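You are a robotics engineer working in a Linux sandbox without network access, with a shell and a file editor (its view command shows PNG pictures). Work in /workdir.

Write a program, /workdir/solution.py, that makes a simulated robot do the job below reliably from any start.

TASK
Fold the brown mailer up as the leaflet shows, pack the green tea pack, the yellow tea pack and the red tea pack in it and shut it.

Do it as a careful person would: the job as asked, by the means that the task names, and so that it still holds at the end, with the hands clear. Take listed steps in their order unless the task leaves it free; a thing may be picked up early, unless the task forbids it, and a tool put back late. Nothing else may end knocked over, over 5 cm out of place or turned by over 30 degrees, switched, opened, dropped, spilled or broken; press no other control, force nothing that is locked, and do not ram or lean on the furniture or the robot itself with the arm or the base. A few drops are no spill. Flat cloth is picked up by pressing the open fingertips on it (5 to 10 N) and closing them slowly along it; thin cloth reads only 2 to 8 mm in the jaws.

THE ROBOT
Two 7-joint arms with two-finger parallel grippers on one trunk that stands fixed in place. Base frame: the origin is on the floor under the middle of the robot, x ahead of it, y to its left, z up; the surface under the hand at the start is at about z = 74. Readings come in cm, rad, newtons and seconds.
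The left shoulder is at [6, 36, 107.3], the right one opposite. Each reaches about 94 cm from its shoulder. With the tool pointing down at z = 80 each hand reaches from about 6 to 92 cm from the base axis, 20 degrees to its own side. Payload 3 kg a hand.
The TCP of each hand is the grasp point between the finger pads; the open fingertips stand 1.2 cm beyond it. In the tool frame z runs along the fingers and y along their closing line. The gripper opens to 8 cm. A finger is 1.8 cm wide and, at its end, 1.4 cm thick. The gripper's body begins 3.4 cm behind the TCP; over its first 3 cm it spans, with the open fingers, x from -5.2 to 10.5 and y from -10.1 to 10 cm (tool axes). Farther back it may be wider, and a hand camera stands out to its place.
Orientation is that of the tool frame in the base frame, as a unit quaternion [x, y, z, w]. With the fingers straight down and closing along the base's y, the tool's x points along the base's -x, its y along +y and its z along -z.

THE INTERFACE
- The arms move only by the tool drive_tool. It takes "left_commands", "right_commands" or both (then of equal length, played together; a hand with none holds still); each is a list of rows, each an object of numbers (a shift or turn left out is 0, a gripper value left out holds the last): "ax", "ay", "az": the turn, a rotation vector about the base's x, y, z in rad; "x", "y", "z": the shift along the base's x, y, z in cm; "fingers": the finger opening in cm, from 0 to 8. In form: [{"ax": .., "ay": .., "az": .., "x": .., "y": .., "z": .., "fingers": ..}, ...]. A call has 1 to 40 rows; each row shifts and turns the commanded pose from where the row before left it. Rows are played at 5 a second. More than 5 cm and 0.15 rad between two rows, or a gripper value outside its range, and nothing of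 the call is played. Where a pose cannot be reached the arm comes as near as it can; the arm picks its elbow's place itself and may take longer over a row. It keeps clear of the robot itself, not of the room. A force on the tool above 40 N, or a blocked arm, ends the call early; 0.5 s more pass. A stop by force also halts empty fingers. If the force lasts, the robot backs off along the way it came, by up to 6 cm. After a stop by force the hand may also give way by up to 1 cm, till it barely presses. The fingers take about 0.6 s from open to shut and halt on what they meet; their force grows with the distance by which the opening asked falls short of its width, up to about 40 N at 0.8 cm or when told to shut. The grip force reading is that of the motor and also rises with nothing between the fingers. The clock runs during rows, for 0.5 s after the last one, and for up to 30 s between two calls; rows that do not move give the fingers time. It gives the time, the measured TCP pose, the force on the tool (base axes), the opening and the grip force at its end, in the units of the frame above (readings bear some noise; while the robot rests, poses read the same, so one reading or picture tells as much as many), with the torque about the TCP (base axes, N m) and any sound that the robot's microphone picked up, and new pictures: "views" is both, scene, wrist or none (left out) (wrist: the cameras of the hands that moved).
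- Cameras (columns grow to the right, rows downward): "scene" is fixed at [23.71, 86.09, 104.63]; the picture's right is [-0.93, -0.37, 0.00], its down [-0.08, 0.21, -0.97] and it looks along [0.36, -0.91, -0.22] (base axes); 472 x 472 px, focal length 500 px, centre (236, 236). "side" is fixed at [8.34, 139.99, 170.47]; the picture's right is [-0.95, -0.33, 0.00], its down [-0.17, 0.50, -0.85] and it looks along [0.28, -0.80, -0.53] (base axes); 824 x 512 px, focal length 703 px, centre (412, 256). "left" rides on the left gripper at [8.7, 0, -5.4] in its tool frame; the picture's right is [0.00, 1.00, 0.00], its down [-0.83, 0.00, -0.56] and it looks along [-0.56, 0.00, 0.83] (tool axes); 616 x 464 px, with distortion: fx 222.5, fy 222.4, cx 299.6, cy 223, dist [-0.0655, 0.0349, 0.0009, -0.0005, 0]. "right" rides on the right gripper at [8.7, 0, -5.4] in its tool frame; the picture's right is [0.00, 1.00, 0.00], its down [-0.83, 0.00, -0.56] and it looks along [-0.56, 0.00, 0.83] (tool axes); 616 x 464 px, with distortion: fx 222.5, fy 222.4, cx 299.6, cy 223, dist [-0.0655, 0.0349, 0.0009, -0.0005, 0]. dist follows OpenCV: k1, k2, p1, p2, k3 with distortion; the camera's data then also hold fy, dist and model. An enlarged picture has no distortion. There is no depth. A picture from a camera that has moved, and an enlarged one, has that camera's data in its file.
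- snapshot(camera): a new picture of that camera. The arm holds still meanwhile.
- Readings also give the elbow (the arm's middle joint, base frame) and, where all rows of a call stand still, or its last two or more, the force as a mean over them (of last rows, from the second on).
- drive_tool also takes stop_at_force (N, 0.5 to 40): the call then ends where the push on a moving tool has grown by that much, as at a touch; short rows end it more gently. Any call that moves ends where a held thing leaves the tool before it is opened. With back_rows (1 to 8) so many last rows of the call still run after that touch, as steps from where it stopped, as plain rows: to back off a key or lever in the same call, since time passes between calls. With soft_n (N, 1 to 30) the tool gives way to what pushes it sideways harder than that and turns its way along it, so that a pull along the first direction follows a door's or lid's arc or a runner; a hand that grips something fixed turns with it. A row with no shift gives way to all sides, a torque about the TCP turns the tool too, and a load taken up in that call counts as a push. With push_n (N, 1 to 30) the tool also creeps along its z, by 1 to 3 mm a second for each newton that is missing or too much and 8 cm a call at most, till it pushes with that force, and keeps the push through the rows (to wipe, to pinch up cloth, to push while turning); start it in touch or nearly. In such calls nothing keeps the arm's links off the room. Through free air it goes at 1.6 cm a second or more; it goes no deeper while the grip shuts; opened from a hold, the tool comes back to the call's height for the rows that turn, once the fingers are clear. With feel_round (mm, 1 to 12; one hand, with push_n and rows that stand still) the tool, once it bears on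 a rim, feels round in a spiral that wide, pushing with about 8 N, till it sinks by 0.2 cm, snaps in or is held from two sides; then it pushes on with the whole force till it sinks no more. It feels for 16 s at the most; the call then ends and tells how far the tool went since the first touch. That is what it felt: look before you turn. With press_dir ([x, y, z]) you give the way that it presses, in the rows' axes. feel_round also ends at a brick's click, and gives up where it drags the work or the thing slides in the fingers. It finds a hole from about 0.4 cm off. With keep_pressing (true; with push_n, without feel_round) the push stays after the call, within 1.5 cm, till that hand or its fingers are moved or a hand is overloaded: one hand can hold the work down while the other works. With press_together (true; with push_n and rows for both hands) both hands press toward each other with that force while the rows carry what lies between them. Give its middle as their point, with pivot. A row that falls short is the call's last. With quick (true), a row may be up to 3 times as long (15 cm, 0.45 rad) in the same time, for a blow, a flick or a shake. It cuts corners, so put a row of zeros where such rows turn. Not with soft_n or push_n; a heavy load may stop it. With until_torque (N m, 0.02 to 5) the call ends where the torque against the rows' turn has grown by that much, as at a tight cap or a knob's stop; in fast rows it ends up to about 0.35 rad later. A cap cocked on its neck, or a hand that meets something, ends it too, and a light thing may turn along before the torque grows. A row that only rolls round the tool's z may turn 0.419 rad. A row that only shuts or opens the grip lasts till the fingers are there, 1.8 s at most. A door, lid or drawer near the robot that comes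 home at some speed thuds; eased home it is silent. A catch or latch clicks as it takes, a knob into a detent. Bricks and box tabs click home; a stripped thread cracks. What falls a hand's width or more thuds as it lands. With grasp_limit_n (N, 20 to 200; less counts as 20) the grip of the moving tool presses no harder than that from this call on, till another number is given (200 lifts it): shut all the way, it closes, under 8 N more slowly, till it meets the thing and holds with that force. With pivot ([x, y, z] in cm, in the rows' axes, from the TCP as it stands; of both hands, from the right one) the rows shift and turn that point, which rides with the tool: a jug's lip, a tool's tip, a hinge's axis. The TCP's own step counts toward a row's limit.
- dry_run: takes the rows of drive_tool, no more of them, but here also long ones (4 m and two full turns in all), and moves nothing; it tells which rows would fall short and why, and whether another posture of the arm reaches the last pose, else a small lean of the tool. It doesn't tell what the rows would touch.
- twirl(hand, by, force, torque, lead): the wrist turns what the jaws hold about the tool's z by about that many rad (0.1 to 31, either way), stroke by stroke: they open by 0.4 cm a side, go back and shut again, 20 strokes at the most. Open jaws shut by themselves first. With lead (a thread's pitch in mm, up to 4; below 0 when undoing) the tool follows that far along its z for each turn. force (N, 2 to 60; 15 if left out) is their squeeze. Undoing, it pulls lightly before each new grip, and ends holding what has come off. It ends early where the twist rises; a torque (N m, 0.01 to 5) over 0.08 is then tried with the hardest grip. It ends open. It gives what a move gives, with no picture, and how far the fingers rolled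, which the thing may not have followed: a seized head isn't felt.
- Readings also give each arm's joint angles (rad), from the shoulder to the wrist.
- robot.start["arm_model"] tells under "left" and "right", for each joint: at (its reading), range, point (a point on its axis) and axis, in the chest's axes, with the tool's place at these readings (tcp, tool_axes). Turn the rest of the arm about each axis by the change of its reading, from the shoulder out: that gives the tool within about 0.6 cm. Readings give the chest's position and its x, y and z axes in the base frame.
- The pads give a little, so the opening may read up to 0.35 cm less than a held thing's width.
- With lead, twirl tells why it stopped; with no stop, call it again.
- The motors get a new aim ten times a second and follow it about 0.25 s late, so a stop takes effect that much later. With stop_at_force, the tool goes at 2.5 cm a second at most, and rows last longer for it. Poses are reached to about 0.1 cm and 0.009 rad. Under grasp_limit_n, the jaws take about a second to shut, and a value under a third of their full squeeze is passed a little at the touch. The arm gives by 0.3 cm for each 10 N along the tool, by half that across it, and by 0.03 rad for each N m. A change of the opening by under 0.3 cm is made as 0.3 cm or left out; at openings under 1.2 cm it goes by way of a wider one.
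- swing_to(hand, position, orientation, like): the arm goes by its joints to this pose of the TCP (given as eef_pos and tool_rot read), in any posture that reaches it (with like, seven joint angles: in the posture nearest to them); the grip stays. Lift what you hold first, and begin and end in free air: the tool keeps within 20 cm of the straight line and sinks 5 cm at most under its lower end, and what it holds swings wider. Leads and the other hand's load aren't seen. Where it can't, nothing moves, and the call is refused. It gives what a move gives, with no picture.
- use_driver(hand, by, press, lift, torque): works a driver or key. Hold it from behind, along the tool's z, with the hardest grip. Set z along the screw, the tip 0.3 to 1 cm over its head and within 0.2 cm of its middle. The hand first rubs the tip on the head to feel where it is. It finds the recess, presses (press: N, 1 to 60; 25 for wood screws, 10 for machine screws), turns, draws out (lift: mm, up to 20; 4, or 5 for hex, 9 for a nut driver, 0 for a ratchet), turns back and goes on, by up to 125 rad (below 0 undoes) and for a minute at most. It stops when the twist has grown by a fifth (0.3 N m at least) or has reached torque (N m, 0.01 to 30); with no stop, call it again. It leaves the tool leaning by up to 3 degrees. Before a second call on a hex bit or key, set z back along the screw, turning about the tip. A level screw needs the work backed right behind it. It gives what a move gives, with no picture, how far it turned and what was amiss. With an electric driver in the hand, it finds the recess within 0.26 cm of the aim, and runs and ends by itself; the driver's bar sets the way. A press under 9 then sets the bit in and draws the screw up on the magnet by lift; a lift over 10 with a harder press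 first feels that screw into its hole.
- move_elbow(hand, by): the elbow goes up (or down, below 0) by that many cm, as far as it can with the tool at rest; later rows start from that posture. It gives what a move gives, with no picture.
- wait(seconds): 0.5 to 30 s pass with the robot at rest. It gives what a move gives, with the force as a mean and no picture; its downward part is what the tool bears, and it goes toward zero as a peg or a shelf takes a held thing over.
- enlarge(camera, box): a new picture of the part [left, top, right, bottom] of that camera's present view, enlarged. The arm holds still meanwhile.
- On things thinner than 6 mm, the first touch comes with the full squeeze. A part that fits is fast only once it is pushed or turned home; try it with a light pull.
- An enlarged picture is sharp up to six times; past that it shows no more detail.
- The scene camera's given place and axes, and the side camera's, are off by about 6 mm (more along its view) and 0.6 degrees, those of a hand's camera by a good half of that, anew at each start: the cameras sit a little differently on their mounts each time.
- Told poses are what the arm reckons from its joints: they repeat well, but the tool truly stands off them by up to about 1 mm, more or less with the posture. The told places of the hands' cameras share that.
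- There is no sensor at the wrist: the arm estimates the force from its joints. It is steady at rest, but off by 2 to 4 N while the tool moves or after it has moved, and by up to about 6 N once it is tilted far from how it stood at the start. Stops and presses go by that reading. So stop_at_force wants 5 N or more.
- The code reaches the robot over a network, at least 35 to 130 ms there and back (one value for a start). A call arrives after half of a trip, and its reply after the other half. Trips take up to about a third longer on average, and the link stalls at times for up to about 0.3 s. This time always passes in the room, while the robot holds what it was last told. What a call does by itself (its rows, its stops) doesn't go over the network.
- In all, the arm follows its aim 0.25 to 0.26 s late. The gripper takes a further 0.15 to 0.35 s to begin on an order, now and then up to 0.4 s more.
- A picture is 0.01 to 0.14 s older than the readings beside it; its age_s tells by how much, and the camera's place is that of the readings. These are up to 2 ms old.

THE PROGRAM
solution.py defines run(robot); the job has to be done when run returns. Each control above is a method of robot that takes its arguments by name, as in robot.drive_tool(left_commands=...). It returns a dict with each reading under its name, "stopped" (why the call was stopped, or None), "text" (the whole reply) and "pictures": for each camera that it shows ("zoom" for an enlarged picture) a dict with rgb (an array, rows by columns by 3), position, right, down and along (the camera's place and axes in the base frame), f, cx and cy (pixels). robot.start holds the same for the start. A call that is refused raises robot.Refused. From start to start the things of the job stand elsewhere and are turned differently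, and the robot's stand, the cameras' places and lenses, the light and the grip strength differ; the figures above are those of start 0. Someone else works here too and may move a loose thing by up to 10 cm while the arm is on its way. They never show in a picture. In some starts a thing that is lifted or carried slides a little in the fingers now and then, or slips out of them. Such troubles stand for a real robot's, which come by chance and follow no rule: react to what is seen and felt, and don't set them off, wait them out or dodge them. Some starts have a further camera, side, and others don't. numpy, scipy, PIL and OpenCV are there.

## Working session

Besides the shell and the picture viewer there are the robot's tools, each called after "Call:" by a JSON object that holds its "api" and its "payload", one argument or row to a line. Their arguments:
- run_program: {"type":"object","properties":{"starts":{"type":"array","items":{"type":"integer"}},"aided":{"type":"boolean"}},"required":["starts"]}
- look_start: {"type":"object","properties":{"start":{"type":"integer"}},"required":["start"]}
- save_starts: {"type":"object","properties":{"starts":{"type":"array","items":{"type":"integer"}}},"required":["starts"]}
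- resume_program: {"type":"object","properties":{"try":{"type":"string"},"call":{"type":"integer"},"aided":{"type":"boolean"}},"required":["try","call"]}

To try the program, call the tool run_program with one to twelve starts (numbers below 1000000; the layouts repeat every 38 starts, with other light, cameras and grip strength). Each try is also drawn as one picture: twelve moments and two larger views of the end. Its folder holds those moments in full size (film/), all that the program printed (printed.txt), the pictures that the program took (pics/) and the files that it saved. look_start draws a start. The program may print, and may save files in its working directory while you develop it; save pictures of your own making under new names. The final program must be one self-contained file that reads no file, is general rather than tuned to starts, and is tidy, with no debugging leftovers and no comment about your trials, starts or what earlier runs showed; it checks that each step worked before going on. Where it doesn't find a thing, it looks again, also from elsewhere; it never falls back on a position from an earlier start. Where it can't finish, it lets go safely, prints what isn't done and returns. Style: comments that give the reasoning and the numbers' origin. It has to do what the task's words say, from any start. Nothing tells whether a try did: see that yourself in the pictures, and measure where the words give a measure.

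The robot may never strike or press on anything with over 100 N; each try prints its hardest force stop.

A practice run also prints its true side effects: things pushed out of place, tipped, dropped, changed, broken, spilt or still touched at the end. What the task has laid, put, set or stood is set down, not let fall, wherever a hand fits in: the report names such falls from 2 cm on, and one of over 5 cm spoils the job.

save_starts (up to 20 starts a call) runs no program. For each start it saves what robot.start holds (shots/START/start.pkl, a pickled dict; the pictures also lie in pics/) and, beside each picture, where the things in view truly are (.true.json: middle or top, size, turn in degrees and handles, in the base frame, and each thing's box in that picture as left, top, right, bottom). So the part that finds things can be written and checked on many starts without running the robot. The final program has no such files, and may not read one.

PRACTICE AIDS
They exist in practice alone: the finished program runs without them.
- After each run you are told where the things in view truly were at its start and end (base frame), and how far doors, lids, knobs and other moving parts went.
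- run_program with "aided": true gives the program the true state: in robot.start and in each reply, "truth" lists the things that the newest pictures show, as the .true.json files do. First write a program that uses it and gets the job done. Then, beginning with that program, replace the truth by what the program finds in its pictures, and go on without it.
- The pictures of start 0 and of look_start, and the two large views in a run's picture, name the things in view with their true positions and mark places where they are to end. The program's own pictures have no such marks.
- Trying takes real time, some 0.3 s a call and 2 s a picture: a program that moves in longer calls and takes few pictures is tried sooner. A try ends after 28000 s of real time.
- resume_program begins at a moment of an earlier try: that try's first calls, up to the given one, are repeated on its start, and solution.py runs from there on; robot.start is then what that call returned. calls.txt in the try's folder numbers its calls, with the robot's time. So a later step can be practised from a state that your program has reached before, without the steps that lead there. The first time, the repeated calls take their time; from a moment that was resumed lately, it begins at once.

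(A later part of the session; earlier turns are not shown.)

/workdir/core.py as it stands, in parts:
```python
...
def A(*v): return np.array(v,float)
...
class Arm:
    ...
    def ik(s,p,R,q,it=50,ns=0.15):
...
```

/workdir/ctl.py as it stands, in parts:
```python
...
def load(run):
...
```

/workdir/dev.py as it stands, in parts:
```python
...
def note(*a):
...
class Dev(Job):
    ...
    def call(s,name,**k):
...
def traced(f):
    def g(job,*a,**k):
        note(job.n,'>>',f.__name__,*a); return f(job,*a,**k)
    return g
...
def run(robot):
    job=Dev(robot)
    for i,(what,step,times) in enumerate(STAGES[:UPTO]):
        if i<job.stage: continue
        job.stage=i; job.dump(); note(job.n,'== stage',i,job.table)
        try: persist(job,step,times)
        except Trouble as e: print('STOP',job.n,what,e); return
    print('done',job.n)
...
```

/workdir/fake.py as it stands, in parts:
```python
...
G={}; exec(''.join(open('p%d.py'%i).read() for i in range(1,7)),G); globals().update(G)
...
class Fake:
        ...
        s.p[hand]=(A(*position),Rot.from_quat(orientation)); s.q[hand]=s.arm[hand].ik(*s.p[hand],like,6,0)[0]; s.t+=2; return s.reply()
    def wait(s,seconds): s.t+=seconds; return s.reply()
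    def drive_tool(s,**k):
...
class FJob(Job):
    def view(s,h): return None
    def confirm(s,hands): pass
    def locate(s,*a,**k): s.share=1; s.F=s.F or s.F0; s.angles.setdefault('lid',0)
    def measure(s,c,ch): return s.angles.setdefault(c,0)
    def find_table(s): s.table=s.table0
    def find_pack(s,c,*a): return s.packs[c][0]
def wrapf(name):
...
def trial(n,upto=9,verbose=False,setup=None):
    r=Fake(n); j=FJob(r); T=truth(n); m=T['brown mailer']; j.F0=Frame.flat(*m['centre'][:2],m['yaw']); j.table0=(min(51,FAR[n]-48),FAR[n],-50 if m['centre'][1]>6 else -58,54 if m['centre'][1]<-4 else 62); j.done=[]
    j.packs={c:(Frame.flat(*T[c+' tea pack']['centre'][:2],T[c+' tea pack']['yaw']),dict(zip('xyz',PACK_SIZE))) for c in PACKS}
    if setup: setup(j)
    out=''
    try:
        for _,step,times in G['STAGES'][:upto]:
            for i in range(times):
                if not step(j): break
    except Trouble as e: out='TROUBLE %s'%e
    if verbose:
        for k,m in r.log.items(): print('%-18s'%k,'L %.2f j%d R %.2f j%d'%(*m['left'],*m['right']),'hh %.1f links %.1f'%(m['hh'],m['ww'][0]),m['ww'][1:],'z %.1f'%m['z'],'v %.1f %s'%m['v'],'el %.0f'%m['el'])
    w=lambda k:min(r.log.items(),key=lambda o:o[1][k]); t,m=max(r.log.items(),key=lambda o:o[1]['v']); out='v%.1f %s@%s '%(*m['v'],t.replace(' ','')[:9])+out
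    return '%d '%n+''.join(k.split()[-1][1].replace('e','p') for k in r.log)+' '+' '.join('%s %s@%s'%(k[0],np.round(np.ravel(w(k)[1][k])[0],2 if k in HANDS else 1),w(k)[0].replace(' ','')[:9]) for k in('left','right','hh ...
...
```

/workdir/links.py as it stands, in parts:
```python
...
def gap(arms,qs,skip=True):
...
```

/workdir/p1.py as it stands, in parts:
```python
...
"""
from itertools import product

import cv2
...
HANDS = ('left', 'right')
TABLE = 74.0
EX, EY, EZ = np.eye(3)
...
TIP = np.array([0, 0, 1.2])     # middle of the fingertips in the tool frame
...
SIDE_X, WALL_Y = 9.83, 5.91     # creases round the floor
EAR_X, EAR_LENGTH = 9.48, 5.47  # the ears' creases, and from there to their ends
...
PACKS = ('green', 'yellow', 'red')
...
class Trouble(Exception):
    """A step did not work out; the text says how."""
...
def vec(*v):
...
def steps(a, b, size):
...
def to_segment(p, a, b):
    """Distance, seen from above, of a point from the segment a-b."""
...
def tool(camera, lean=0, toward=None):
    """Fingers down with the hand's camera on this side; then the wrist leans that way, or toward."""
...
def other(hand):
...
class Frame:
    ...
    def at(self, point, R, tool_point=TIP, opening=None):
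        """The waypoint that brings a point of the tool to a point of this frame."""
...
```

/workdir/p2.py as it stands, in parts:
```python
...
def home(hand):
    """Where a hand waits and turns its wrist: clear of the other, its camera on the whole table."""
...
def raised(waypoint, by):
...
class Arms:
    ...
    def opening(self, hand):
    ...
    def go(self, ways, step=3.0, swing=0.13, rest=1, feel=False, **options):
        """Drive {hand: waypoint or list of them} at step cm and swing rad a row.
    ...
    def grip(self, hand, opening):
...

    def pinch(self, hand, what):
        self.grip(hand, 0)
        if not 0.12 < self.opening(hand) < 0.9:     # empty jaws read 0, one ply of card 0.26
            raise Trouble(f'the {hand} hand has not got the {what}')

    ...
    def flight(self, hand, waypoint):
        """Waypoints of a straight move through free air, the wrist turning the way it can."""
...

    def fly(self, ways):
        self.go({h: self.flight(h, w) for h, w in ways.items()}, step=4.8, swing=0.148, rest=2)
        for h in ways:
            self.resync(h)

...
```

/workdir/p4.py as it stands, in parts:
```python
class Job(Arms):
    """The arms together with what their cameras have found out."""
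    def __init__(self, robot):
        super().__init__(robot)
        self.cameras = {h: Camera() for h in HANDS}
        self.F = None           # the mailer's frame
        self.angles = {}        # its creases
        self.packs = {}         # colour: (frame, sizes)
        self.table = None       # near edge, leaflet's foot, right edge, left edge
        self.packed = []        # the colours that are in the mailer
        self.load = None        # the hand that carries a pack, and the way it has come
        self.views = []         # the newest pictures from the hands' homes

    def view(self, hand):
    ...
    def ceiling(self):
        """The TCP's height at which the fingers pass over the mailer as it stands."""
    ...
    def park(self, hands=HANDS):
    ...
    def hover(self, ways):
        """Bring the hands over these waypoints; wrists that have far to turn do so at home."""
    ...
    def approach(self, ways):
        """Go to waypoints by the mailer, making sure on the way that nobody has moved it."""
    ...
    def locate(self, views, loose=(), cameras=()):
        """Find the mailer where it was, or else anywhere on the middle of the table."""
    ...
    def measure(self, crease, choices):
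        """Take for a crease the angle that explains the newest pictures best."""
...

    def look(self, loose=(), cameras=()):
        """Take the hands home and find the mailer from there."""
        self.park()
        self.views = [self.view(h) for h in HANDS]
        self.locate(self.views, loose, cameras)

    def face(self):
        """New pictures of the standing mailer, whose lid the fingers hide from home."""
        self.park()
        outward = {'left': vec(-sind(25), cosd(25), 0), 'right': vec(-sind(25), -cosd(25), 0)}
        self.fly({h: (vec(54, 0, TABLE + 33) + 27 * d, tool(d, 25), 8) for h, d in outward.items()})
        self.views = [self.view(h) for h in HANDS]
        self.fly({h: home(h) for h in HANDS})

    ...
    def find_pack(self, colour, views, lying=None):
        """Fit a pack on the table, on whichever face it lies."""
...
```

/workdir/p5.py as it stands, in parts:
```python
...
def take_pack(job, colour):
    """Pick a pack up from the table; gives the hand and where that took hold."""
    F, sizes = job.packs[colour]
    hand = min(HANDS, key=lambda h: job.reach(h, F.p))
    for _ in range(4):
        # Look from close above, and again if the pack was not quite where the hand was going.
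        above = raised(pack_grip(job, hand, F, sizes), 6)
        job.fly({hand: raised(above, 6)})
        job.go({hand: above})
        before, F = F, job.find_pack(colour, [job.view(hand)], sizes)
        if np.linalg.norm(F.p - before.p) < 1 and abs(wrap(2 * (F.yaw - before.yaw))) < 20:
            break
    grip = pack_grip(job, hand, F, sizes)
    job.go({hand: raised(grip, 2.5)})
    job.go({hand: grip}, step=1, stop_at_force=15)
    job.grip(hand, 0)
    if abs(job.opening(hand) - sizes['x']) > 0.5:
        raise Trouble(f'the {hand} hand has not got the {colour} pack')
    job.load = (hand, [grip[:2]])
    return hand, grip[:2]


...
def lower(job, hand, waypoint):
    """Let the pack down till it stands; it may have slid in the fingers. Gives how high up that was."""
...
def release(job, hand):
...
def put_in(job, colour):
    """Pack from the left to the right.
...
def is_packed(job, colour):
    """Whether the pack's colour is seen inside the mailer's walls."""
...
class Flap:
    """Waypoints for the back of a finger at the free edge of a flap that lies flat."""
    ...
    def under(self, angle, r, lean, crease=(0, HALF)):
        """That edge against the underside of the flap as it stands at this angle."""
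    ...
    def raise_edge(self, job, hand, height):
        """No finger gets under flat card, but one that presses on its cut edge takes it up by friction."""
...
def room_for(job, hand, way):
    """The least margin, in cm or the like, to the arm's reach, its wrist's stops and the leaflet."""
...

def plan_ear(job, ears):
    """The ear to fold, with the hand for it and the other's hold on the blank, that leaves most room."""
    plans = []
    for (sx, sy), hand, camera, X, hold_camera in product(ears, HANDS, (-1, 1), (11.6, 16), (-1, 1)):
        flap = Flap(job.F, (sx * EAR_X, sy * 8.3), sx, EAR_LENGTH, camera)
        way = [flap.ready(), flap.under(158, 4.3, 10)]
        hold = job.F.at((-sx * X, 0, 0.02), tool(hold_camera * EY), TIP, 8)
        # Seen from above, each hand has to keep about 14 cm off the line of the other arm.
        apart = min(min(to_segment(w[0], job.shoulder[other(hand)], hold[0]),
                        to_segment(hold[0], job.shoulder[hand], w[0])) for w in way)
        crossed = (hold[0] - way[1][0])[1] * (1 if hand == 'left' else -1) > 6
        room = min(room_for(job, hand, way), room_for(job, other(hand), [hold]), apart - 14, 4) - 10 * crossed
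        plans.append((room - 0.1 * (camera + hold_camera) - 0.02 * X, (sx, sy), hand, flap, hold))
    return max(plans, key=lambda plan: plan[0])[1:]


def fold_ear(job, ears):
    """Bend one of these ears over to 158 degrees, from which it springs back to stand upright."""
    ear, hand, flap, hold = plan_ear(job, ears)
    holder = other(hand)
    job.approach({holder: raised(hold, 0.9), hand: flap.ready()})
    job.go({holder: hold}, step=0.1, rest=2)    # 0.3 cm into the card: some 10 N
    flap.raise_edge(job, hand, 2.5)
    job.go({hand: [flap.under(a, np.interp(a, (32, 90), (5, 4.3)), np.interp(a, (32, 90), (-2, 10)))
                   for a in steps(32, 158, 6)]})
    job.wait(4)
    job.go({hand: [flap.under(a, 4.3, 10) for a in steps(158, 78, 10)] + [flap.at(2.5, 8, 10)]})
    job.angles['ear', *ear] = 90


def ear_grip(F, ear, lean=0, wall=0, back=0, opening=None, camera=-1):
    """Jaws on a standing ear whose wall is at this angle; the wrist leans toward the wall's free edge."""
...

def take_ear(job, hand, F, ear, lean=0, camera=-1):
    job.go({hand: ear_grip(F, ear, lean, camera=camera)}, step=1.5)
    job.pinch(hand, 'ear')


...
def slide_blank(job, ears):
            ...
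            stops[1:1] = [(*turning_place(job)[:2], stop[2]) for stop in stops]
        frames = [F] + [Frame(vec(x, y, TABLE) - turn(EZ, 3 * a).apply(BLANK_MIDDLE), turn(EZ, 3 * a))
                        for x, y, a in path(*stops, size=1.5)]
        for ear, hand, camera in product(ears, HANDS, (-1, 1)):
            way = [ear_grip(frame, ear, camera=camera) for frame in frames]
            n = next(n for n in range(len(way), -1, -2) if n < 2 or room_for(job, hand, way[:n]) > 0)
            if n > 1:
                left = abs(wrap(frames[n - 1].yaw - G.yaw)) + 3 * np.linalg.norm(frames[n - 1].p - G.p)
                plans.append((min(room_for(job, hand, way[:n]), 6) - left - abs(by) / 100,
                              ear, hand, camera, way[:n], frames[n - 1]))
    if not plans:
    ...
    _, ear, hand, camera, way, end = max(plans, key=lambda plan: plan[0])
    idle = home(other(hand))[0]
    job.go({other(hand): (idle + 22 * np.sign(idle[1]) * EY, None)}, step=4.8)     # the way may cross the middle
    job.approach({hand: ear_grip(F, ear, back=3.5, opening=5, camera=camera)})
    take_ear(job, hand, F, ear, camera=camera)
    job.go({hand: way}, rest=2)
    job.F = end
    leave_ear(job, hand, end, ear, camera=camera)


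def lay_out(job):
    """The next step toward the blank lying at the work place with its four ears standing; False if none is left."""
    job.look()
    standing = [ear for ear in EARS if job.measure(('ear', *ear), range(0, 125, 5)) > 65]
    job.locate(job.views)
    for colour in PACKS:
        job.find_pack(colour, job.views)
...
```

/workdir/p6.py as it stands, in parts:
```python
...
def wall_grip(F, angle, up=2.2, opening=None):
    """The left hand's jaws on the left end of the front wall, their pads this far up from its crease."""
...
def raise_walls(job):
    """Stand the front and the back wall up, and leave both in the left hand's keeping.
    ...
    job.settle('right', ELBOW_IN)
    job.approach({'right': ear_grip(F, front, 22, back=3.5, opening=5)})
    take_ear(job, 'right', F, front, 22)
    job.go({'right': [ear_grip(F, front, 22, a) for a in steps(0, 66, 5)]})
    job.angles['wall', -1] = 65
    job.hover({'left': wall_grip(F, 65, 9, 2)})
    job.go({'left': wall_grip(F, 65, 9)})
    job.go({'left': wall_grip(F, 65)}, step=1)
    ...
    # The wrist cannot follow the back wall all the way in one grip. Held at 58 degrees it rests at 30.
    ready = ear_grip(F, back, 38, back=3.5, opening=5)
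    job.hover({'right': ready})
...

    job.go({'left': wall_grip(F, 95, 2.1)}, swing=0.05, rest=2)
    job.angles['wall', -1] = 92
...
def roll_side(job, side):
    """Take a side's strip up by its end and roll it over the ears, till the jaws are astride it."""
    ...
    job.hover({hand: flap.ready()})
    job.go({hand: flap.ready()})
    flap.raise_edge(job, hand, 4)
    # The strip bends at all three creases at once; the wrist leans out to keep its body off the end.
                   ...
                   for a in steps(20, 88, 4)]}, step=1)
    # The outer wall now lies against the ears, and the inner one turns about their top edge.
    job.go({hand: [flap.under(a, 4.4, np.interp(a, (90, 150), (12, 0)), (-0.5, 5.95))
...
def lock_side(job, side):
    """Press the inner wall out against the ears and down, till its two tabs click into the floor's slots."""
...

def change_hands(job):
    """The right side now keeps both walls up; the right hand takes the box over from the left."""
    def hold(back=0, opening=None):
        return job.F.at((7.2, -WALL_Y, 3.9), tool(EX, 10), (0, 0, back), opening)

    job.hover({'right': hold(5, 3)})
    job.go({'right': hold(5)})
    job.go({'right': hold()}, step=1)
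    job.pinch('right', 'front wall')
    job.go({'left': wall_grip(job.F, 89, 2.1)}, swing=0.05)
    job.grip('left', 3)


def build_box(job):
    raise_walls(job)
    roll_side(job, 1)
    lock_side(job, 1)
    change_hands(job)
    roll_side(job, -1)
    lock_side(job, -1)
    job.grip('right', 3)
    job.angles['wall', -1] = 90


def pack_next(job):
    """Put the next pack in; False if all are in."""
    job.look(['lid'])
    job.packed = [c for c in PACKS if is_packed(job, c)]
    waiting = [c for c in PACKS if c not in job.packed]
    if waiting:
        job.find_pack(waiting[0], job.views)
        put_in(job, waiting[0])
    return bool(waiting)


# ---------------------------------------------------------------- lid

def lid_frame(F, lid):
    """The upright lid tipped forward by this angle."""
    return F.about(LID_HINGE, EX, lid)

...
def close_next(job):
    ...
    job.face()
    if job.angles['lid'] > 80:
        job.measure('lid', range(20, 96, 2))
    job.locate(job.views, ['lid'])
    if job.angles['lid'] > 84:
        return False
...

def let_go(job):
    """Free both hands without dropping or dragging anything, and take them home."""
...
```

```bash
cd /workdir; python - <<'E'
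import re
def sub(f,a,b,cnt=1):
    s=open(f).read(); assert a in s,(f,a[:50]); open(f,'w').write(s.replace(a,b) if cnt==0 else s.replace(a,b,cnt))
def between(f,a,b,new):
    s=open(f).read(); i=s.index(a); j=s.index(b,i) if b else len(s); open(f,'w').write(s[:i]+new+s[j:])
sub('p1.py','from itertools import product\n','from collections import Counter\nfrom contextlib import suppress\nfrom itertools import product\n')
sub('p2.py','''    def fly(self, ways):''','''    def reachable(self, ways):
        """The robot's own verdict on going from home through these waypoints, both hands at once."""
        rows, _ = self.rows({h: self.flight(h, (home(h)[0], way[0][1], None)) + [raised(way[0], 8)] + way
                             for h, way in ways.items()}, 100, 3)
        return 'fall short' not in self.call('dry_run', **{h + '_commands': r for h, r in rows.items()})['text']

    def fly(self, ways):''')
sub('p2.py','''    def pinch(self, hand, what):
        self.grip(hand, 0)
        if not 0.12 < self.opening(hand) < 0.9:     # empty jaws read 0, one ply of card 0.26
''','''    def holds_card(self, hand):
        return 0.12 < self.opening(hand) < 0.9      # empty jaws read 0, one ply of card 0.26

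    def pinch(self, hand, what):
        self.grip(hand, 0)
        if not self.holds_card(hand):
''')
sub('p4.py',"""        self.views = []         # the newest pictures from the hands' homes
""","""        self.views = []         # the newest pictures of the whole mailer
        self.tried = Counter()  # how often each way of taking hold has been chosen
""")
between('p4.py','    def look(self','    def face(self','''    def look(self, sprung=(), cameras=()):
        """Take the hands home and find the mailer from there, with the creases that have sprung back."""
        self.park()
        self.views = [self.view(h) for h in HANDS]
        for crease in sprung:
            self.measure(crease, range(0, 95, 5))
        self.locate(self.views, sprung, cameras)

''')
between('p5.py','def plan_ear','def fold_ear','''def plan_ear(job, ears):
    """The ear to fold, with the hand for it and the other's hold on the blank, that leaves most room."""
    plans = []
    for (sx, sy), hand, camera, X, hold_camera in product(ears, HANDS, (-1, 1), (11.6, 16), (-1, 1)):
        flap = Flap(job.F, (sx * EAR_X, sy * 8.3), sx, EAR_LENGTH, camera)
        way = [flap.ready(), flap.under(158, 4.3, 10)]
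        hold = job.F.at((-sx * X, 0, 0.02), tool(hold_camera * EY), TIP, 8)
        # Seen from above, each hand has to keep about 14 cm off the line of the other arm.
        apart = min(min(to_segment(w[0], job.shoulder[other(hand)], hold[0]),
                        to_segment(hold[0], job.shoulder[hand], w[0])) for w in way)
        crossed = (hold[0] - way[1][0])[1] * (1 if hand == 'left' else -1) > 6
        room = min(room_for(job, hand, way), room_for(job, other(hand), [hold]), apart - 14, 4) - 10 * crossed
        key = (sx, sy, hand, camera)    # what has not worked once makes way for the next best
        plans.append((room - 0.1 * (camera + hold_camera) - 0.02 * X - 1.5 * job.tried[key], key, flap, way, hold))
    for _, key, flap, way, hold in sorted(plans, key=lambda plan: -plan[0])[:16]:
        if job.reachable({key[2]: way, other(key[2]): [hold]}):
            job.tried[key] += 1
            return key[:2], key[2], flap, hold
    raise Trouble('no hand can get at an ear')


''')
sub('p5.py','''                plans.append((min(room_for(job, hand, way[:n]), 6) - left - abs(by) / 100,
''','''                plans.append((min(room_for(job, hand, way[:n]), 6) - left - abs(by) / 100 - 8 * job.tried[ear, hand],
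''')
sub('p5.py','''    idle = home(other(hand))[0]
''','''    job.tried[ear, hand] += 1
    idle = home(other(hand))[0]
''')
sub('p5.py','''    job.F = end
''','''    job.F = end
    job.tried.clear()
''')
sub('p5.py','''    job.look()
    standing =''','''    standing =''')
sub('p5.py','''    job.locate(job.views)
    for colour''','''    job.angles.update({('ear', *ear): 90 for ear in standing})
    job.locate(job.views)
    for colour''')
sub('p5.py','''> 0.5:
        raise Trouble(f'the {hand} hand has not got the {colour} pack')''','''> 0.5:
        job.grip(hand, 8)
        raise Trouble(f'the {hand} hand has not got the {colour} pack')''')
# walls
sub('p6.py','''    job.approach({'right': ear_grip(F, front, 22, back=3.5, opening=5)})
    take_ear(job, 'right', F, front, 22)
    job.go({'right': [ear_grip(F, front, 22, a) for a in steps(0, 66, 5)]})
''','''    rest = job.angles.get(('wall', -1), 0)
    job.approach({'right': ear_grip(F, front, 22, rest, back=3.5, opening=5)})
    take_ear(job, 'right', F, front, 22, rest)
    job.angles['wall', -1] = rest
    job.go({'right': [ear_grip(F, front, 22, a) for a in steps(rest, 66, 5)]})
''')
sub('p6.py',"    job.angles['wall', -1] = rest\n    job.go({'right': [ear_grip(F, front, 22, a) for a in steps(rest, 66, 5)]})\n    job.angles['wall', -1] = 65\n","    job.angles['wall', -1] = 65\n    job.go({'right': [ear_grip(F, front, 22, a) for a in steps(rest, 66, 5)]})\n")
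between('p6.py',"    ready = ear_grip(F, back, 38","    job.go({'left': wall_grip(F, 95","""    rest = job.angles.get(('wall', 1), 0)
    ready = ear_grip(F, back, 38 if rest < 25 else 68, rest, back=3.5, opening=5)
    job.hover({'right': ready})
    job.go({'right': ready})
    job.angles['wall', 1] = 90
    if rest < 25:
        take_ear(job, 'right', F, back, 38, rest)
        job.go({'right': [ear_grip(F, back, 38, a) for a in steps(rest, 58, 5)]})
        job.wait(4)
        rest = 30
        job.go({'right': [ear_grip(F, back, 38, a) for a in steps(58, rest, 5)]})
        job.grip('right', 2.5)
    take_ear(job, 'right', F, back, 68, rest)
    job.go({'right': [ear_grip(F, back, 68, a) for a in steps(rest, 92, 4)]})

""")
sub('p5.py','''def take_ear(job, hand, F, ear, lean=0, camera=-1):
    job.go({hand: ear_grip(F, ear, lean, camera=camera)}, step=1.5)''','''def take_ear(job, hand, F, ear, lean=0, wall=0, camera=-1):
    job.go({hand: ear_grip(F, ear, lean, wall, camera=camera)}, step=1.5)''')
between('p6.py',"    job.go({hand: flap.ready()})\n    flap.raise_edge(job, hand, 4)","    # The outer wall now lies",'''    for _ in range(5):
        job.go({hand: [raised(flap.ready(), 8), flap.ready()]})
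        flap.raise_edge(job, hand, 4)
        # The strip bends at all three creases at once; the wrist leans out to keep its body off the end.
        job.go({hand: [flap.under(a, np.interp(a, (20, 45), (11.5, 10.7)), np.interp(a, (20, 40, 70, 90), (-2, 22, 22, 12)))
                       for a in steps(20, 88, 4)]}, step=1)
        view = job.view(hand)
        where_it_lay = F([(side * X, Y, 0) for X in range(17, 22) for Y in range(-5, 6)])
        job.share = np.nanmean(view.sample(view.mask('brown'), view.project(where_it_lay), np.nan))
        if job.share < 0.4:
            break
    else:
        raise Trouble(f'the strip on the {hand} does not come up')
''')
between('p6.py',"def change_hands","# ---------------------------------------------------------------- lid",'''def change_hands(job):
    """The right side keeps both walls up; the right hand takes the box so that the left is free."""
    def hold(back=0, opening=None):
        return job.F.at((7.2, -WALL_Y, 3.9), tool(EX, 10), (0, 0, back), opening)

    job.hover({'right': hold(5, 3)})
    job.go({'right': hold(5)})
    job.go({'right': hold()}, step=1)
    job.pinch('right', 'front wall')
    if job.holds_card('left'):
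        job.go({'left': wall_grip(job.F, 89, 2.1)}, swing=0.05)
        job.grip('left', 3)
    job.angles['wall', -1] = 90


def fold_next(job):
    """The next step toward the open box; False once it stands."""
    if ('inner', 1) in job.angles:
        job.look()
    else:
        walls = [wall for wall in (('wall', -1), ('wall', 1)) if wall in job.angles]
        job.look(walls)
        if all(job.angles[wall] < 10 for wall in walls) and lay_out(job):
            return True
        raise_walls(job)
        roll_side(job, 1)
        lock_side(job, 1)
    change_hands(job)
    roll_side(job, -1)
    lock_side(job, -1)
    job.grip('right', 3)
    return False


def pack_next(job):
    """Put the next pack in; False if all are in."""
    job.face()
    job.locate(job.views, ['lid'])
    job.packed = [c for c in PACKS if is_packed(job, c)]
    waiting = [c for c in PACKS if c not in job.packed]
    if waiting:
        job.find_pack(waiting[0], [job.view(h) for h in HANDS])
        put_in(job, waiting[0])
    return bool(waiting)


''')
sub('p6.py',"if job.angles['lid'] > 84:","if job.angles['lid'] > 80:")
between('p6.py',"def let_go",None,'''def put_back(job):
    """Take a pack that is still in the jaws back the way it came, and set it down."""
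    if job.load and job.opening(job.load[0]) > 2:
        hand, trail = job.load
        here = min(range(len(trail)), key=lambda i: np.linalg.norm(trail[i][0] - job.aim[hand][0]))
        job.go({hand: trail[max(here, 1):0:-1]})
        lower(job, hand, trail[0])
        release(job, hand)
    job.load = None


def withdraw(job):
    """Draw the hands back along their fingers. One that pinches the mailer goes last and opens wide,
    since the friction of a wall that springs against a finger would lift it."""
    for hand in sorted(HANDS, key=job.holds_card):
        if job.holds_card(hand):
            job.grip(hand, 8)
        p, R = job.aim[hand]
        if p[2] < TABLE + job.ceiling():
            job.go({hand: (p - 6 * R.apply(EZ), None)}, step=1.5)


def let_go(job):
    """Free both hands without dropping or dragging anything, and take them home."""
    for step in (put_back, withdraw, Job.park):
        for _ in range(2):
            with suppress(Trouble):
                step(job)
                break


def persist(job, step):
    """Repeat a step till it says that nothing is left; after trouble it starts from a new look."""
    troubles = 0
    for _ in range(30):
        try:
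            if not step(job):
                return
        except Trouble as trouble:
            troubles += 1
            if troubles > 6:
                raise
            print(f'Trying again, as {trouble}.')
            let_go(job)
    raise Trouble('it does not come out as it should')


STAGES = (('finding the blank', Job.survey), ('folding the box', fold_next),
          ('packing the tea', pack_next), ('shutting the lid', close_next))


def run(robot):
    job = Job(robot)
    for i, (_, step) in enumerate(STAGES):
        try:
            persist(job, step)
        except Trouble as trouble:
            let_go(job)
            print(f'Stopped, as {trouble}. Not done:', ', '.join(name for name, _ in STAGES[i:]))
            return
    print('The mailer is folded, packed and shut.')
''')
sub('dev.py',"for i,(what,step,times) in","for i,(what,step) in"); sub('dev.py',"persist(job,step,times)","persist(job,step)")
sub('dev.py',"except Trouble as e: print('STOP',job.n,what,e); return","except Trouble as e: let_go(job); print('STOP',job.n,what,e); return")
sub('dev.py',"        note(job.n,'>>',f.__name__,*a); return f(job,*a,**k)","        note(job.n,'>>',f.__name__,*a); r=f(job,*a,**k)\n        if f.__name__=='roll_side': note(job.n,'lay%.2f'%job.share)\n        return r")
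sub('fake.py',"""        for _,step,times in G['STAGES'][:upto]:
            for i in range(times):""","""        for _,step in G['STAGES'][:upto]:
            for i in range(30):""")
sub('fake.py',"    def view(s,h): return None","""    def view(s,h):
        class V:
            def mask(s,c): pass
            def project(s,c): pass
            def sample(s,*a): return vec(0)
        return V()""")
sub('fake.py',"    def wait(s,seconds)","""    def dry_run(s,**k):
        R={h:k[h+'_commands'] for h in HANDS}; q=dict(s.q); p=dict(s.p)
        for i in range(len(R['left'])):
            for t in range(6):
                for h in R:
                    d=A(*[R[h][i].get(a,0) for a in('x','y','z','ax','ay','az')])/6; p[h]=(p[h][0]+d[:3],Rot.from_rotvec(d[3:])*p[h][1]); q[h],e=s.arm[h].ik(*p[h],q[h],4,0)
                    if e<0: return {'text':'fall short'}
            if gap(s.arm,q)[0]<1.5: return {'text':'fall short'}
        return {'text':''}
    def wait(s,seconds)""")
E
python fake.py 4 1 26 | cut -c1-200; ./mk dev
```

```text
4 tppoloooaoooouuuootrh l 0.27@13put_ing r 0.26@15put_inr h 2.0@9roll_sid w 2.7@9roll_sid v6.5 r3@5fold_ear 
1 tpppoloooaoooouuuootrh l 0.27@14put_ing r 0.12@1set_asid h 2.0@10roll_si w 2.7@10roll_si v4.9 r1@4fold_ear 
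26 tpppoloooaoooouuuootrh l 0.26@14put_ing r 0.27@13lock_si h 2.0@10roll_si w 2.7@10roll_si v1.9 l6@20crease_ 
```

Call:
{"api": "run_program", "payload": {
  "starts": [4,7,12,19],
  "aided": true
}}

```text
start 4: the program ran to its end; ended at 589 s after 301 calls; force stops 3, the hardest at 45 N; side effects: none; picture: runs/072_start4/film.png
truly, at the start (base frame, cm): brown mailer middle [59.9, 8.0, 74.1], turned 1.0 degrees; green tea pack middle [45.6, 41.2, 75.5], turned -51.0 degrees; brown mailer inside top [59.9, 8.4, 74.3], turned 1.0 degrees; yellow tea pack middle [48.0, -24.5, 75.5], turned 66.0 degrees; red tea pack middle [41.0, -8.4, 75.5], turned -149.0 degrees; brown mailer tuck flap middle [59.5, 33.7, 74.1], turned to -0.0 degrees (shut 90.0, open 0.0); brown mailer front wall middle [60.0, -0.8, 74.1], turned to 0.0 degrees (shut 90.0, open 0.0); brown mailer left front ear middle [47.9, -0.9, 74.1], turned to -0.0 degrees (shut 90.0, open 0.0); brown mailer lid middle [59.6, 25.4, 74.1], turned to -0.0 degrees (shut 90.0, open 0.0); brown mailer left lid wing middle [48.8, 25.4, 74.1], turned to 0.0 degrees (shut 90.0, open 0.0); brown mailer right lid wing middle [70.5, 25.7, 74.1], turned to 0.0 degrees (shut 90.0, open 0.0); brown mailer right front ear middle [72.1, -0.5, 74.1], turned to -0.0 degrees (shut 90.0, open 0.0); brown mailer left outer wall middle [47.1, 7.8, 74.1], turned to -0.0 degrees (shut 90.0, open 0.0); brown mailer back wall middle [59.8, 16.8, 74.1], turned to -0.0 degrees (shut 90.0, open 0.0); brown mailer left wall top middle [43.9, 7.7, 74.1], turned to 0.0 degrees (shut 90.0, open 0.0); brown mailer left back ear middle [47.7, 16.4, 74.1], turned to 0.0 degrees (shut 90.0, open 0.0)
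truly, at the end (base frame, cm): brown mailer middle [52.8, 6.6, 77.9], turned -110.0 degrees; green tea pack middle [45.6, 41.2, 75.5], turned -51.0 degrees; brown mailer inside top [53.1, 6.4, 77.8], turned -110.0 degrees; yellow tea pack middle [51.0, -33.1, 75.5], turned 66.0 degrees; red tea pack middle [43.2, -40.0, 75.5], turned -149.0 degrees; brown mailer left front ear middle [54.3, 16.1, 84.4], turned to 90.9 degrees (shut 90.0, open 0.0); brown mailer left inner wall middle [59.4, 24.6, 78.1], turned to -0.1 degrees (shut 90.0, open 0.0); brown mailer left wall top middle [58.3, 21.6, 78.0], turned to -0.1 degrees (shut 90.0, open 0.0); brown mailer front wall middle [48.6, 8.1, 84.6], turned to 52.8 degrees (shut 90.0, open 0.0); brown mailer left outer wall middle [57.2, 18.5, 78.0], turned to 0.7 degrees (shut 90.0, open 0.0); brown mailer right inner wall middle [50.0, -9.4, 81.3], turned to 67.7 degrees (shut 90.0, open 0.0); brown mailer right wall top middle [48.2, -8.6, 79.0], turned to 11.3 degrees (shut 90.0, open 0.0); brown mailer right front ear middle [47.5, -2.3, 84.3], turned to 76.8 degrees (shut 90.0, open 0.0); brown mailer left back ear middle [63.0, 13.4, 76.8], turned to 81.3 degrees (shut 90.0, open 0.0); brown mailer right outer wall middle [48.8, -5.5, 78.4], turned to 13.2 degrees (shut 90.0, open 0.0); brown mailer right back ear middle [56.1, -5.5, 76.7], turned to 73.1 degrees (shut 90.0, open 0.0)
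truly, parts that move: brown mailer tuck flap turns from 90 (shut) to 0 (open) degrees: -0 at the start, -0 to -0 on the way, -0 at the end; brown mailer front wall turns from 90 (shut) to 0 (open) degrees: 0 at the start, 0 to 92.3 on the way, 52.8 at the end; brown mailer left front ear turns from 90 (shut) to 0 (open) degrees: -0 at the start, -0 to 157.7 on the way, 90.9 at the end; brown mailer lid turns from 90 (shut) to 0 (open) degrees: -0 at the start, -1.3 to -0 on the way, -0.8 at the end; brown mailer left lid wing turns from 90 (shut) to 0 (open) degrees: 0 at the start, 0 to 0.2 on the way, 0.2 at the end; brown mailer right lid wing turns from 90 (shut) to 0 (open) degrees: 0 at the start, 0 to 0.3 on the way, 0.2 at the end; brown mailer right front ear turns from 90 (shut) to 0 (open) degrees: -0 at the start, -0 to 160.2 on the way, 76.8 at the end; brown mailer left outer wall turns from 90 (shut) to 0 (open) degrees: -0 at the start, -0 to 0.9 on the way, 0.7 at the end
Trying again, as the tabs on the right have not clicked home.
Trying again, as stopped in row 5 (right hand): the force on the tool passed its limit at 45 N (the readings are from after the stop); the commanded pose is now the measured one.
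Trying again, as the mailer is not to be seen as it should be.
Trying again, as the mailer is not to be seen as it should be.
Trying again, as the mailer is not to be seen as it should be.
Trying again, as the mailer is not to be seen as it should be.
STOP 301 folding the box the mailer is not to be seen as it should be

start 7: the program ran to its end; ended at 1465 s after 693 calls; force stops 2, the hardest at 48 N; side effects: none; picture: runs/072_start7/film.png
truly, at the start (base frame, cm): brown mailer middle [56.6, 20.5, 74.1], turned -152.0 degrees; green tea pack middle [63.1, 47.7, 75.5], turned 19.0 degrees; brown mailer inside top [56.8, 20.2, 74.3], turned -152.0 degrees; yellow tea pack middle [50.9, -13.9, 75.5], turned -92.0 degrees; red tea pack middle [69.1, -12.7, 75.5], turned 8.0 degrees; brown mailer front wall middle [52.5, 28.3, 74.1], turned to 0.0 degrees (shut 90.0, open 0.0); brown mailer tuck flap middle [68.9, -2.1, 74.1], turned to -0.0 degrees (shut 90.0, open 0.0); brown mailer left front ear middle [63.2, 33.9, 74.1], turned to -0.0 degrees (shut 90.0, open 0.0); brown mailer right front ear middle [41.9, 22.4, 74.1], turned to -0.0 degrees (shut 90.0, open 0.0); brown mailer right lid wing middle [55.5, -0.1, 74.1], turned to 0.0 degrees (shut 90.0, open 0.0); leaflet middle [90.7, 1.8, 87.3], turned -97.0 degrees; brown mailer lid middle [65.0, 5.2, 74.1], turned to -0.0 degrees (shut 90.0, open 0.0); brown mailer left outer wall middle [67.9, 26.6, 74.1], turned to -0.0 degrees (shut 90.0, open 0.0); brown mailer left wall top middle [70.7, 28.2, 74.1], turned to 0.0 degrees (shut 90.0, open 0.0); brown mailer right outer wall middle [45.4, 14.5, 74.1], turned to -0.0 degrees (shut 90.0, open 0.0); brown mailer left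 inner wall middle [73.5, 29.7, 74.1], turned to 0.0 degrees (shut 90.0, open 0.0)
truly, at the end (base frame, cm): brown mailer middle [54.7, 0.3, 74.1], turned -112.0 degrees; green tea pack middle [63.1, 47.7, 75.5], turned 19.0 degrees; brown mailer inside top [55.1, 0.1, 74.3], turned -112.0 degrees; yellow tea pack middle [50.9, -33.1, 75.5], turned -92.0 degrees; red tea pack middle [78.9, -22.0, 75.5], turned 8.0 degrees; brown mailer right inner wall middle [48.1, -16.0, 78.1], turned to 24.3 degrees (shut 90.0, open 0.0); brown mailer right lid wing middle [64.2, -15.3, 81.9], turned to 0.1 degrees (shut 90.0, open 0.0); brown mailer left front ear middle [53.3, 11.4, 77.9], turned to 81.8 degrees (shut 90.0, open 0.0); brown mailer right wall top middle [48.8, -14.4, 75.5], turned to 22.6 degrees (shut 90.0, open 0.0); brown mailer right back ear middle [56.9, -10.8, 77.9], turned to 92.1 degrees (shut 90.0, open 0.0); brown mailer left inner wall middle [61.9, 18.0, 74.2], turned to 0.1 degrees (shut 90.0, open 0.0); brown mailer right outer wall middle [49.9, -11.5, 74.7], turned to 11.7 degrees (shut 90.0, open 0.0); brown mailer right front ear middle [45.8, -7.1, 77.9], turned to 75.9 degrees (shut 90.0, open 0.0); brown mailer left wall top middle [60.7, 15.1, 74.2], turned to 0.1 degrees (shut 90.0, open 0.0); brown mailer left outer wall middle [59.5, 12.1, 74.2], turned to 0.1 degrees (shut 90.0, open 0.0); brown mailer tuck flap middle [73.9, -7.5, 87.4], turned to -0.0 degrees (shut 90.0, open 0.0)
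truly, parts that move: brown mailer front wall turns from 90 (shut) to 0 (open) degrees: 0 at the start, 0 to 92.4 on the way, 53.7 at the end; brown mailer tuck flap turns from 90 (shut) to 0 (open) degrees: -0 at the start, -0 to -0 on the way, -0 at the end; brown mailer left front ear turns from 90 (shut) to 0 (open) degrees: -0 at the start, -0 to 156.9 on the way, 81.8 at the end; brown mailer right front ear turns from 90 (shut) to 0 (open) degrees: -0 at the start, -0 to 158.6 on the way, 75.9 at the end; brown mailer right lid wing turns from 90 (shut) to 0 (open) degrees: 0 at the start, 0 to 0.2 on the way, 0.1 at the end; brown mailer lid turns from 90 (shut) to 0 (open) degrees: -0 at the start, -0.5 to -0 on the way, 0 at the end; brown mailer left outer wall turns from 90 (shut) to 0 (open) degrees: -0 at the start, -0.2 to 0.8 on the way, 0.1 at the end; brown mailer left wall top turns from 90 (shut) to 0 (open) degrees: 0 at the start, 0 to 0.4 on the way, 0.1 at the end
Trying again, as stopped in row 3 (right hand): the force on the tool passed its limit at 47 N (the readings are from after the stop); the commanded pose is now the measured one.
Trying again, as stopped in row 3 (right hand): the force on the tool passed its limit at 48 N (the readings are from after the stop); the commanded pose is now the measured one.
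Trying again, as the tabs on the right have not clicked home.
Trying again, as the tabs on the right have not clicked home.
Trying again, as the tabs on the right have not clicked home.
Trying again, as the tabs on the right have not clicked home.
STOP 693 folding the box the tabs on the right have not clicked home

start 12: the program ran to its end; ended at 25 s after 29 calls; force stops 0; side effects: none; picture: runs/072_start12/film.png
truly, at the start (base frame, cm): brown mailer middle [61.3, 7.0, 74.1], turned -63.0 degrees; green tea pack middle [80.7, 35.6, 75.5], turned 84.0 degrees; brown mailer inside top [61.7, 7.1, 74.3], turned -63.0 degrees; yellow tea pack middle [56.1, -28.1, 75.5], turned 88.0 degrees; red tea pack middle [57.0, -21.4, 75.5], turned 88.0 degrees; brown mailer right front ear middle [59.2, -7.8, 74.1], turned to -0.0 degrees (shut 90.0, open 0.0); brown mailer left front ear middle [48.0, 13.7, 74.1], turned to -0.0 degrees (shut 90.0, open 0.0); brown mailer right inner wall middle [70.2, -10.0, 74.1], turned to 0.0 degrees (shut 90.0, open 0.0); brown mailer left wall top middle [53.9, 21.1, 74.1], turned to 0.0 degrees (shut 90.0, open 0.0); brown mailer left outer wall middle [55.4, 18.3, 74.1], turned to -0.0 degrees (shut 90.0, open 0.0); brown mailer left inner wall middle [52.5, 24.0, 74.1], turned to 0.0 degrees (shut 90.0, open 0.0); brown mailer right wall top middle [68.7, -7.2, 74.1], turned to 0.0 degrees (shut 90.0, open 0.0); brown mailer right outer wall middle [67.2, -4.4, 74.1], turned to -0.0 degrees (shut 90.0, open 0.0); brown mailer left back ear middle [63.4, 21.7, 74.1], turned to 0.0 degrees (shut 90.0, open 0.0); brown mailer front wall middle [53.5, 2.9, 74.1], turned to 0.0 degrees (shut 90.0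, open 0.0); brown mailer back wall middle [69.1, 11.0, 74.1], turned to -0.0 degrees (shut 90.0, open 0.0)
truly, at the end (base frame, cm): brown mailer middle [61.3, 7.0, 74.1], turned -63.0 degrees; green tea pack middle [80.7, 35.6, 75.5], turned 84.0 degrees; brown mailer inside top [61.7, 7.1, 74.3], turned -63.0 degrees; yellow tea pack middle [56.1, -28.1, 75.5], turned 88.0 degrees; red tea pack middle [57.0, -21.4, 75.5], turned 88.0 degrees; brown mailer left inner wall middle [52.5, 24.0, 74.1], turned to 0.0 degrees (shut 90.0, open 0.0); brown mailer left wall top middle [53.9, 21.1, 74.1], turned to 0.0 degrees (shut 90.0, open 0.0); brown mailer left outer wall middle [55.4, 18.3, 74.1], turned to -0.0 degrees (shut 90.0, open 0.0); brown mailer left back ear middle [63.4, 21.7, 74.1], turned to 0.0 degrees (shut 90.0, open 0.0); brown mailer left front ear middle [48.0, 13.7, 74.1], turned to -0.0 degrees (shut 90.0, open 0.0); brown mailer left lid wing middle [71.9, 24.7, 74.1], turned to 0.0 degrees (shut 90.0, open 0.0); brown mailer right front ear middle [59.2, -7.8, 74.1], turned to -0.0 degrees (shut 90.0, open 0.0); brown mailer back wall middle [69.1, 11.0, 74.1], turned to -0.0 degrees (shut 90.0, open 0.0); brown mailer front wall middle [53.5, 2.9, 74.1], turned to 0.0 degrees (shut 90.0, open 0.0); brown mailer right inner wall middle [70.2, -10.0, 74.1], turned to 0.0 degrees (shut 90.0, open 0.0)
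truly, parts that move: brown mailer right front ear turns from 90 (shut) to 0 (open) degrees: -0 at the start, -0 to -0 on the way, -0 at the end; brown mailer left front ear turns from 90 (shut) to 0 (open) degrees: -0 at the start, -0 to -0 on the way, -0 at the end; brown mailer right inner wall turns from 90 (shut) to 0 (open) degrees: 0 at the start, 0 to 0 on the way, 0 at the end; brown mailer left wall top turns from 90 (shut) to 0 (open) degrees: 0 at the start, 0 to 0 on the way, 0 at the end; brown mailer left outer wall turns from 90 (shut) to 0 (open) degrees: -0 at the start, -0 to -0 on the way, -0 at the end; brown mailer left inner wall turns from 90 (shut) to 0 (open) degrees: 0 at the start, 0 to 0 on the way, 0 at the end; brown mailer right wall top turns from 90 (shut) to 0 (open) degrees: 0 at the start, 0 to 0 on the way, 0 at the end; brown mailer right outer wall turns from 90 (shut) to 0 (open) degrees: -0 at the start, -0 to -0 on the way, -0 at the end
Trying again, as the green pack is not to be seen.
Trying again, as the green pack is not to be seen.
Trying again, as the green pack is not to be seen.
Trying again, as the green pack is not to be seen.
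Trying again, as the green pack is not to be seen.
Trying again, as the green pack is not to be seen.
STOP 29 folding the box the green pack is not to be seen

start 19: the program ran to its end; ended at 1134 s after 561 calls; force stops 0; side effects: none; picture: runs/072_start19/film.png
truly, at the start (base frame, cm): brown mailer middle [55.9, 17.3, 74.1], turned -164.0 degrees; green tea pack middle [57.4, 39.3, 75.5], turned 122.0 degrees; brown mailer inside top [56.0, 16.9, 74.3], turned -164.0 degrees; yellow tea pack middle [64.3, -35.4, 75.5], turned 2.0 degrees; red tea pack middle [51.2, -23.9, 75.5], turned 66.0 degrees; brown mailer left front ear middle [65.1, 29.0, 74.1], turned to -0.0 degrees (shut 90.0, open 0.0); brown mailer front wall middle [53.5, 25.7, 74.1], turned to 0.0 degrees (shut 90.0, open 0.0); brown mailer left outer wall middle [68.1, 20.8, 74.1], turned to -0.0 degrees (shut 90.0, open 0.0); brown mailer left wall top middle [71.2, 21.7, 74.1], turned to 0.0 degrees (shut 90.0, open 0.0); brown mailer left inner wall middle [74.3, 22.6, 74.1], turned to 0.0 degrees (shut 90.0, open 0.0); brown mailer right front ear middle [41.8, 22.3, 74.1], turned to -0.0 degrees (shut 90.0, open 0.0); brown mailer tuck flap middle [62.9, -7.4, 74.1], turned to -0.0 degrees (shut 90.0, open 0.0); brown mailer left back ear middle [69.9, 12.3, 74.1], turned to 0.0 degrees (shut 90.0, open 0.0); brown mailer back wall middle [58.3, 8.8, 74.1], turned to -0.0 degrees (shut 90.0, open 0.0); brown mailer right outer wall middle [43.6, 13.8, 74.1], turned to -0.0 degrees (shut 90.0, open 0.0); brown mailer right wall top middle [40.5, 12.9, 74.1], turned to 0.0 degrees (shut 90.0, open 0.0)
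truly, at the end (base frame, cm): brown mailer middle [54.4, -0.7, 74.1], turned -104.0 degrees; green tea pack middle [55.5, 5.2, 75.8], turned 76.0 degrees; brown mailer inside top [54.8, -0.8, 74.3], turned -104.0 degrees; yellow tea pack middle [54.9, 1.2, 75.8], turned -104.0 degrees; red tea pack middle [53.2, -4.6, 75.8], turned 76.0 degrees; brown mailer right wall top middle [52.1, -9.9, 80.0], turned to 89.2 degrees (shut 90.0, open 0.0); brown mailer right lid wing middle [51.9, -8.8, 80.1], turned to 95.0 degrees (shut 90.0, open 0.0); brown mailer left wall top middle [56.7, 8.6, 80.0], turned to 87.4 degrees (shut 90.0, open 0.0); brown mailer left lid wing middle [56.0, 7.6, 80.1], turned to 96.4 degrees (shut 90.0, open 0.0); brown mailer right outer wall middle [52.0, -10.2, 77.1], turned to 89.5 degrees (shut 90.0, open 0.0); brown mailer right back ear middle [55.2, -10.7, 76.9], turned to 89.5 degrees (shut 90.0, open 0.0); brown mailer right inner wall middle [52.1, -9.5, 77.1], turned to 90.1 degrees (shut 90.0, open 0.0); brown mailer right front ear middle [48.8, -9.1, 77.0], turned to 89.5 degrees (shut 90.0, open 0.0); brown mailer left front ear middle [53.4, 9.4, 77.0], turned to 89.5 degrees (shut 90.0, open 0.0); brown mailer left outer wall middle [56.8, 8.9, 77.1], turned to 89.5 degrees (shut 90.0, open 0.0); brown mailer left inner wall middle [56.6, 8.2, 77.1], turned to 91.9 degrees (shut 90.0, open 0.0)
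truly, parts that move: brown mailer left front ear turns from 90 (shut) to 0 (open) degrees: -0 at the start, -0 to 156.3 on the way, 89.5 at the end; brown mailer front wall turns from 90 (shut) to 0 (open) degrees: 0 at the start, -0.1 to 92.3 on the way, 88.8 at the end; brown mailer left outer wall turns from 90 (shut) to 0 (open) degrees: -0 at the start, -0 to 89.9 on the way, 89.5 at the end; brown mailer left wall top turns from 90 (shut) to 0 (open) degrees: 0 at the start, 0 to 90 on the way, 87.4 at the end; brown mailer left inner wall turns from 90 (shut) to 0 (open) degrees: 0 at the start, -0.1 to 110 on the way, 91.9 at the end; brown mailer right front ear turns from 90 (shut) to 0 (open) degrees: -0 at the start, -0 to 158.8 on the way, 89.5 at the end; brown mailer tuck flap turns from 90 (shut) to 0 (open) degrees: -0 at the start, -0 to 112.1 on the way, 101.9 at the end; brown mailer left back ear turns from 90 (shut) to 0 (open) degrees: 0 at the start, 0 to 155.9 on the way, 89.5 at the end
Trying again, as the left hand has not got the tuck.
Trying again, as the left hand has not got the tuck.
Trying again, as the left hand has not got the tuck.
Trying again, as the left hand has not got the tuck.
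Trying again, as the left hand has not got the tuck.
Trying again, as the left hand has not got the tuck.
STOP 561 shutting the lid the left hand has not got the tuck
```

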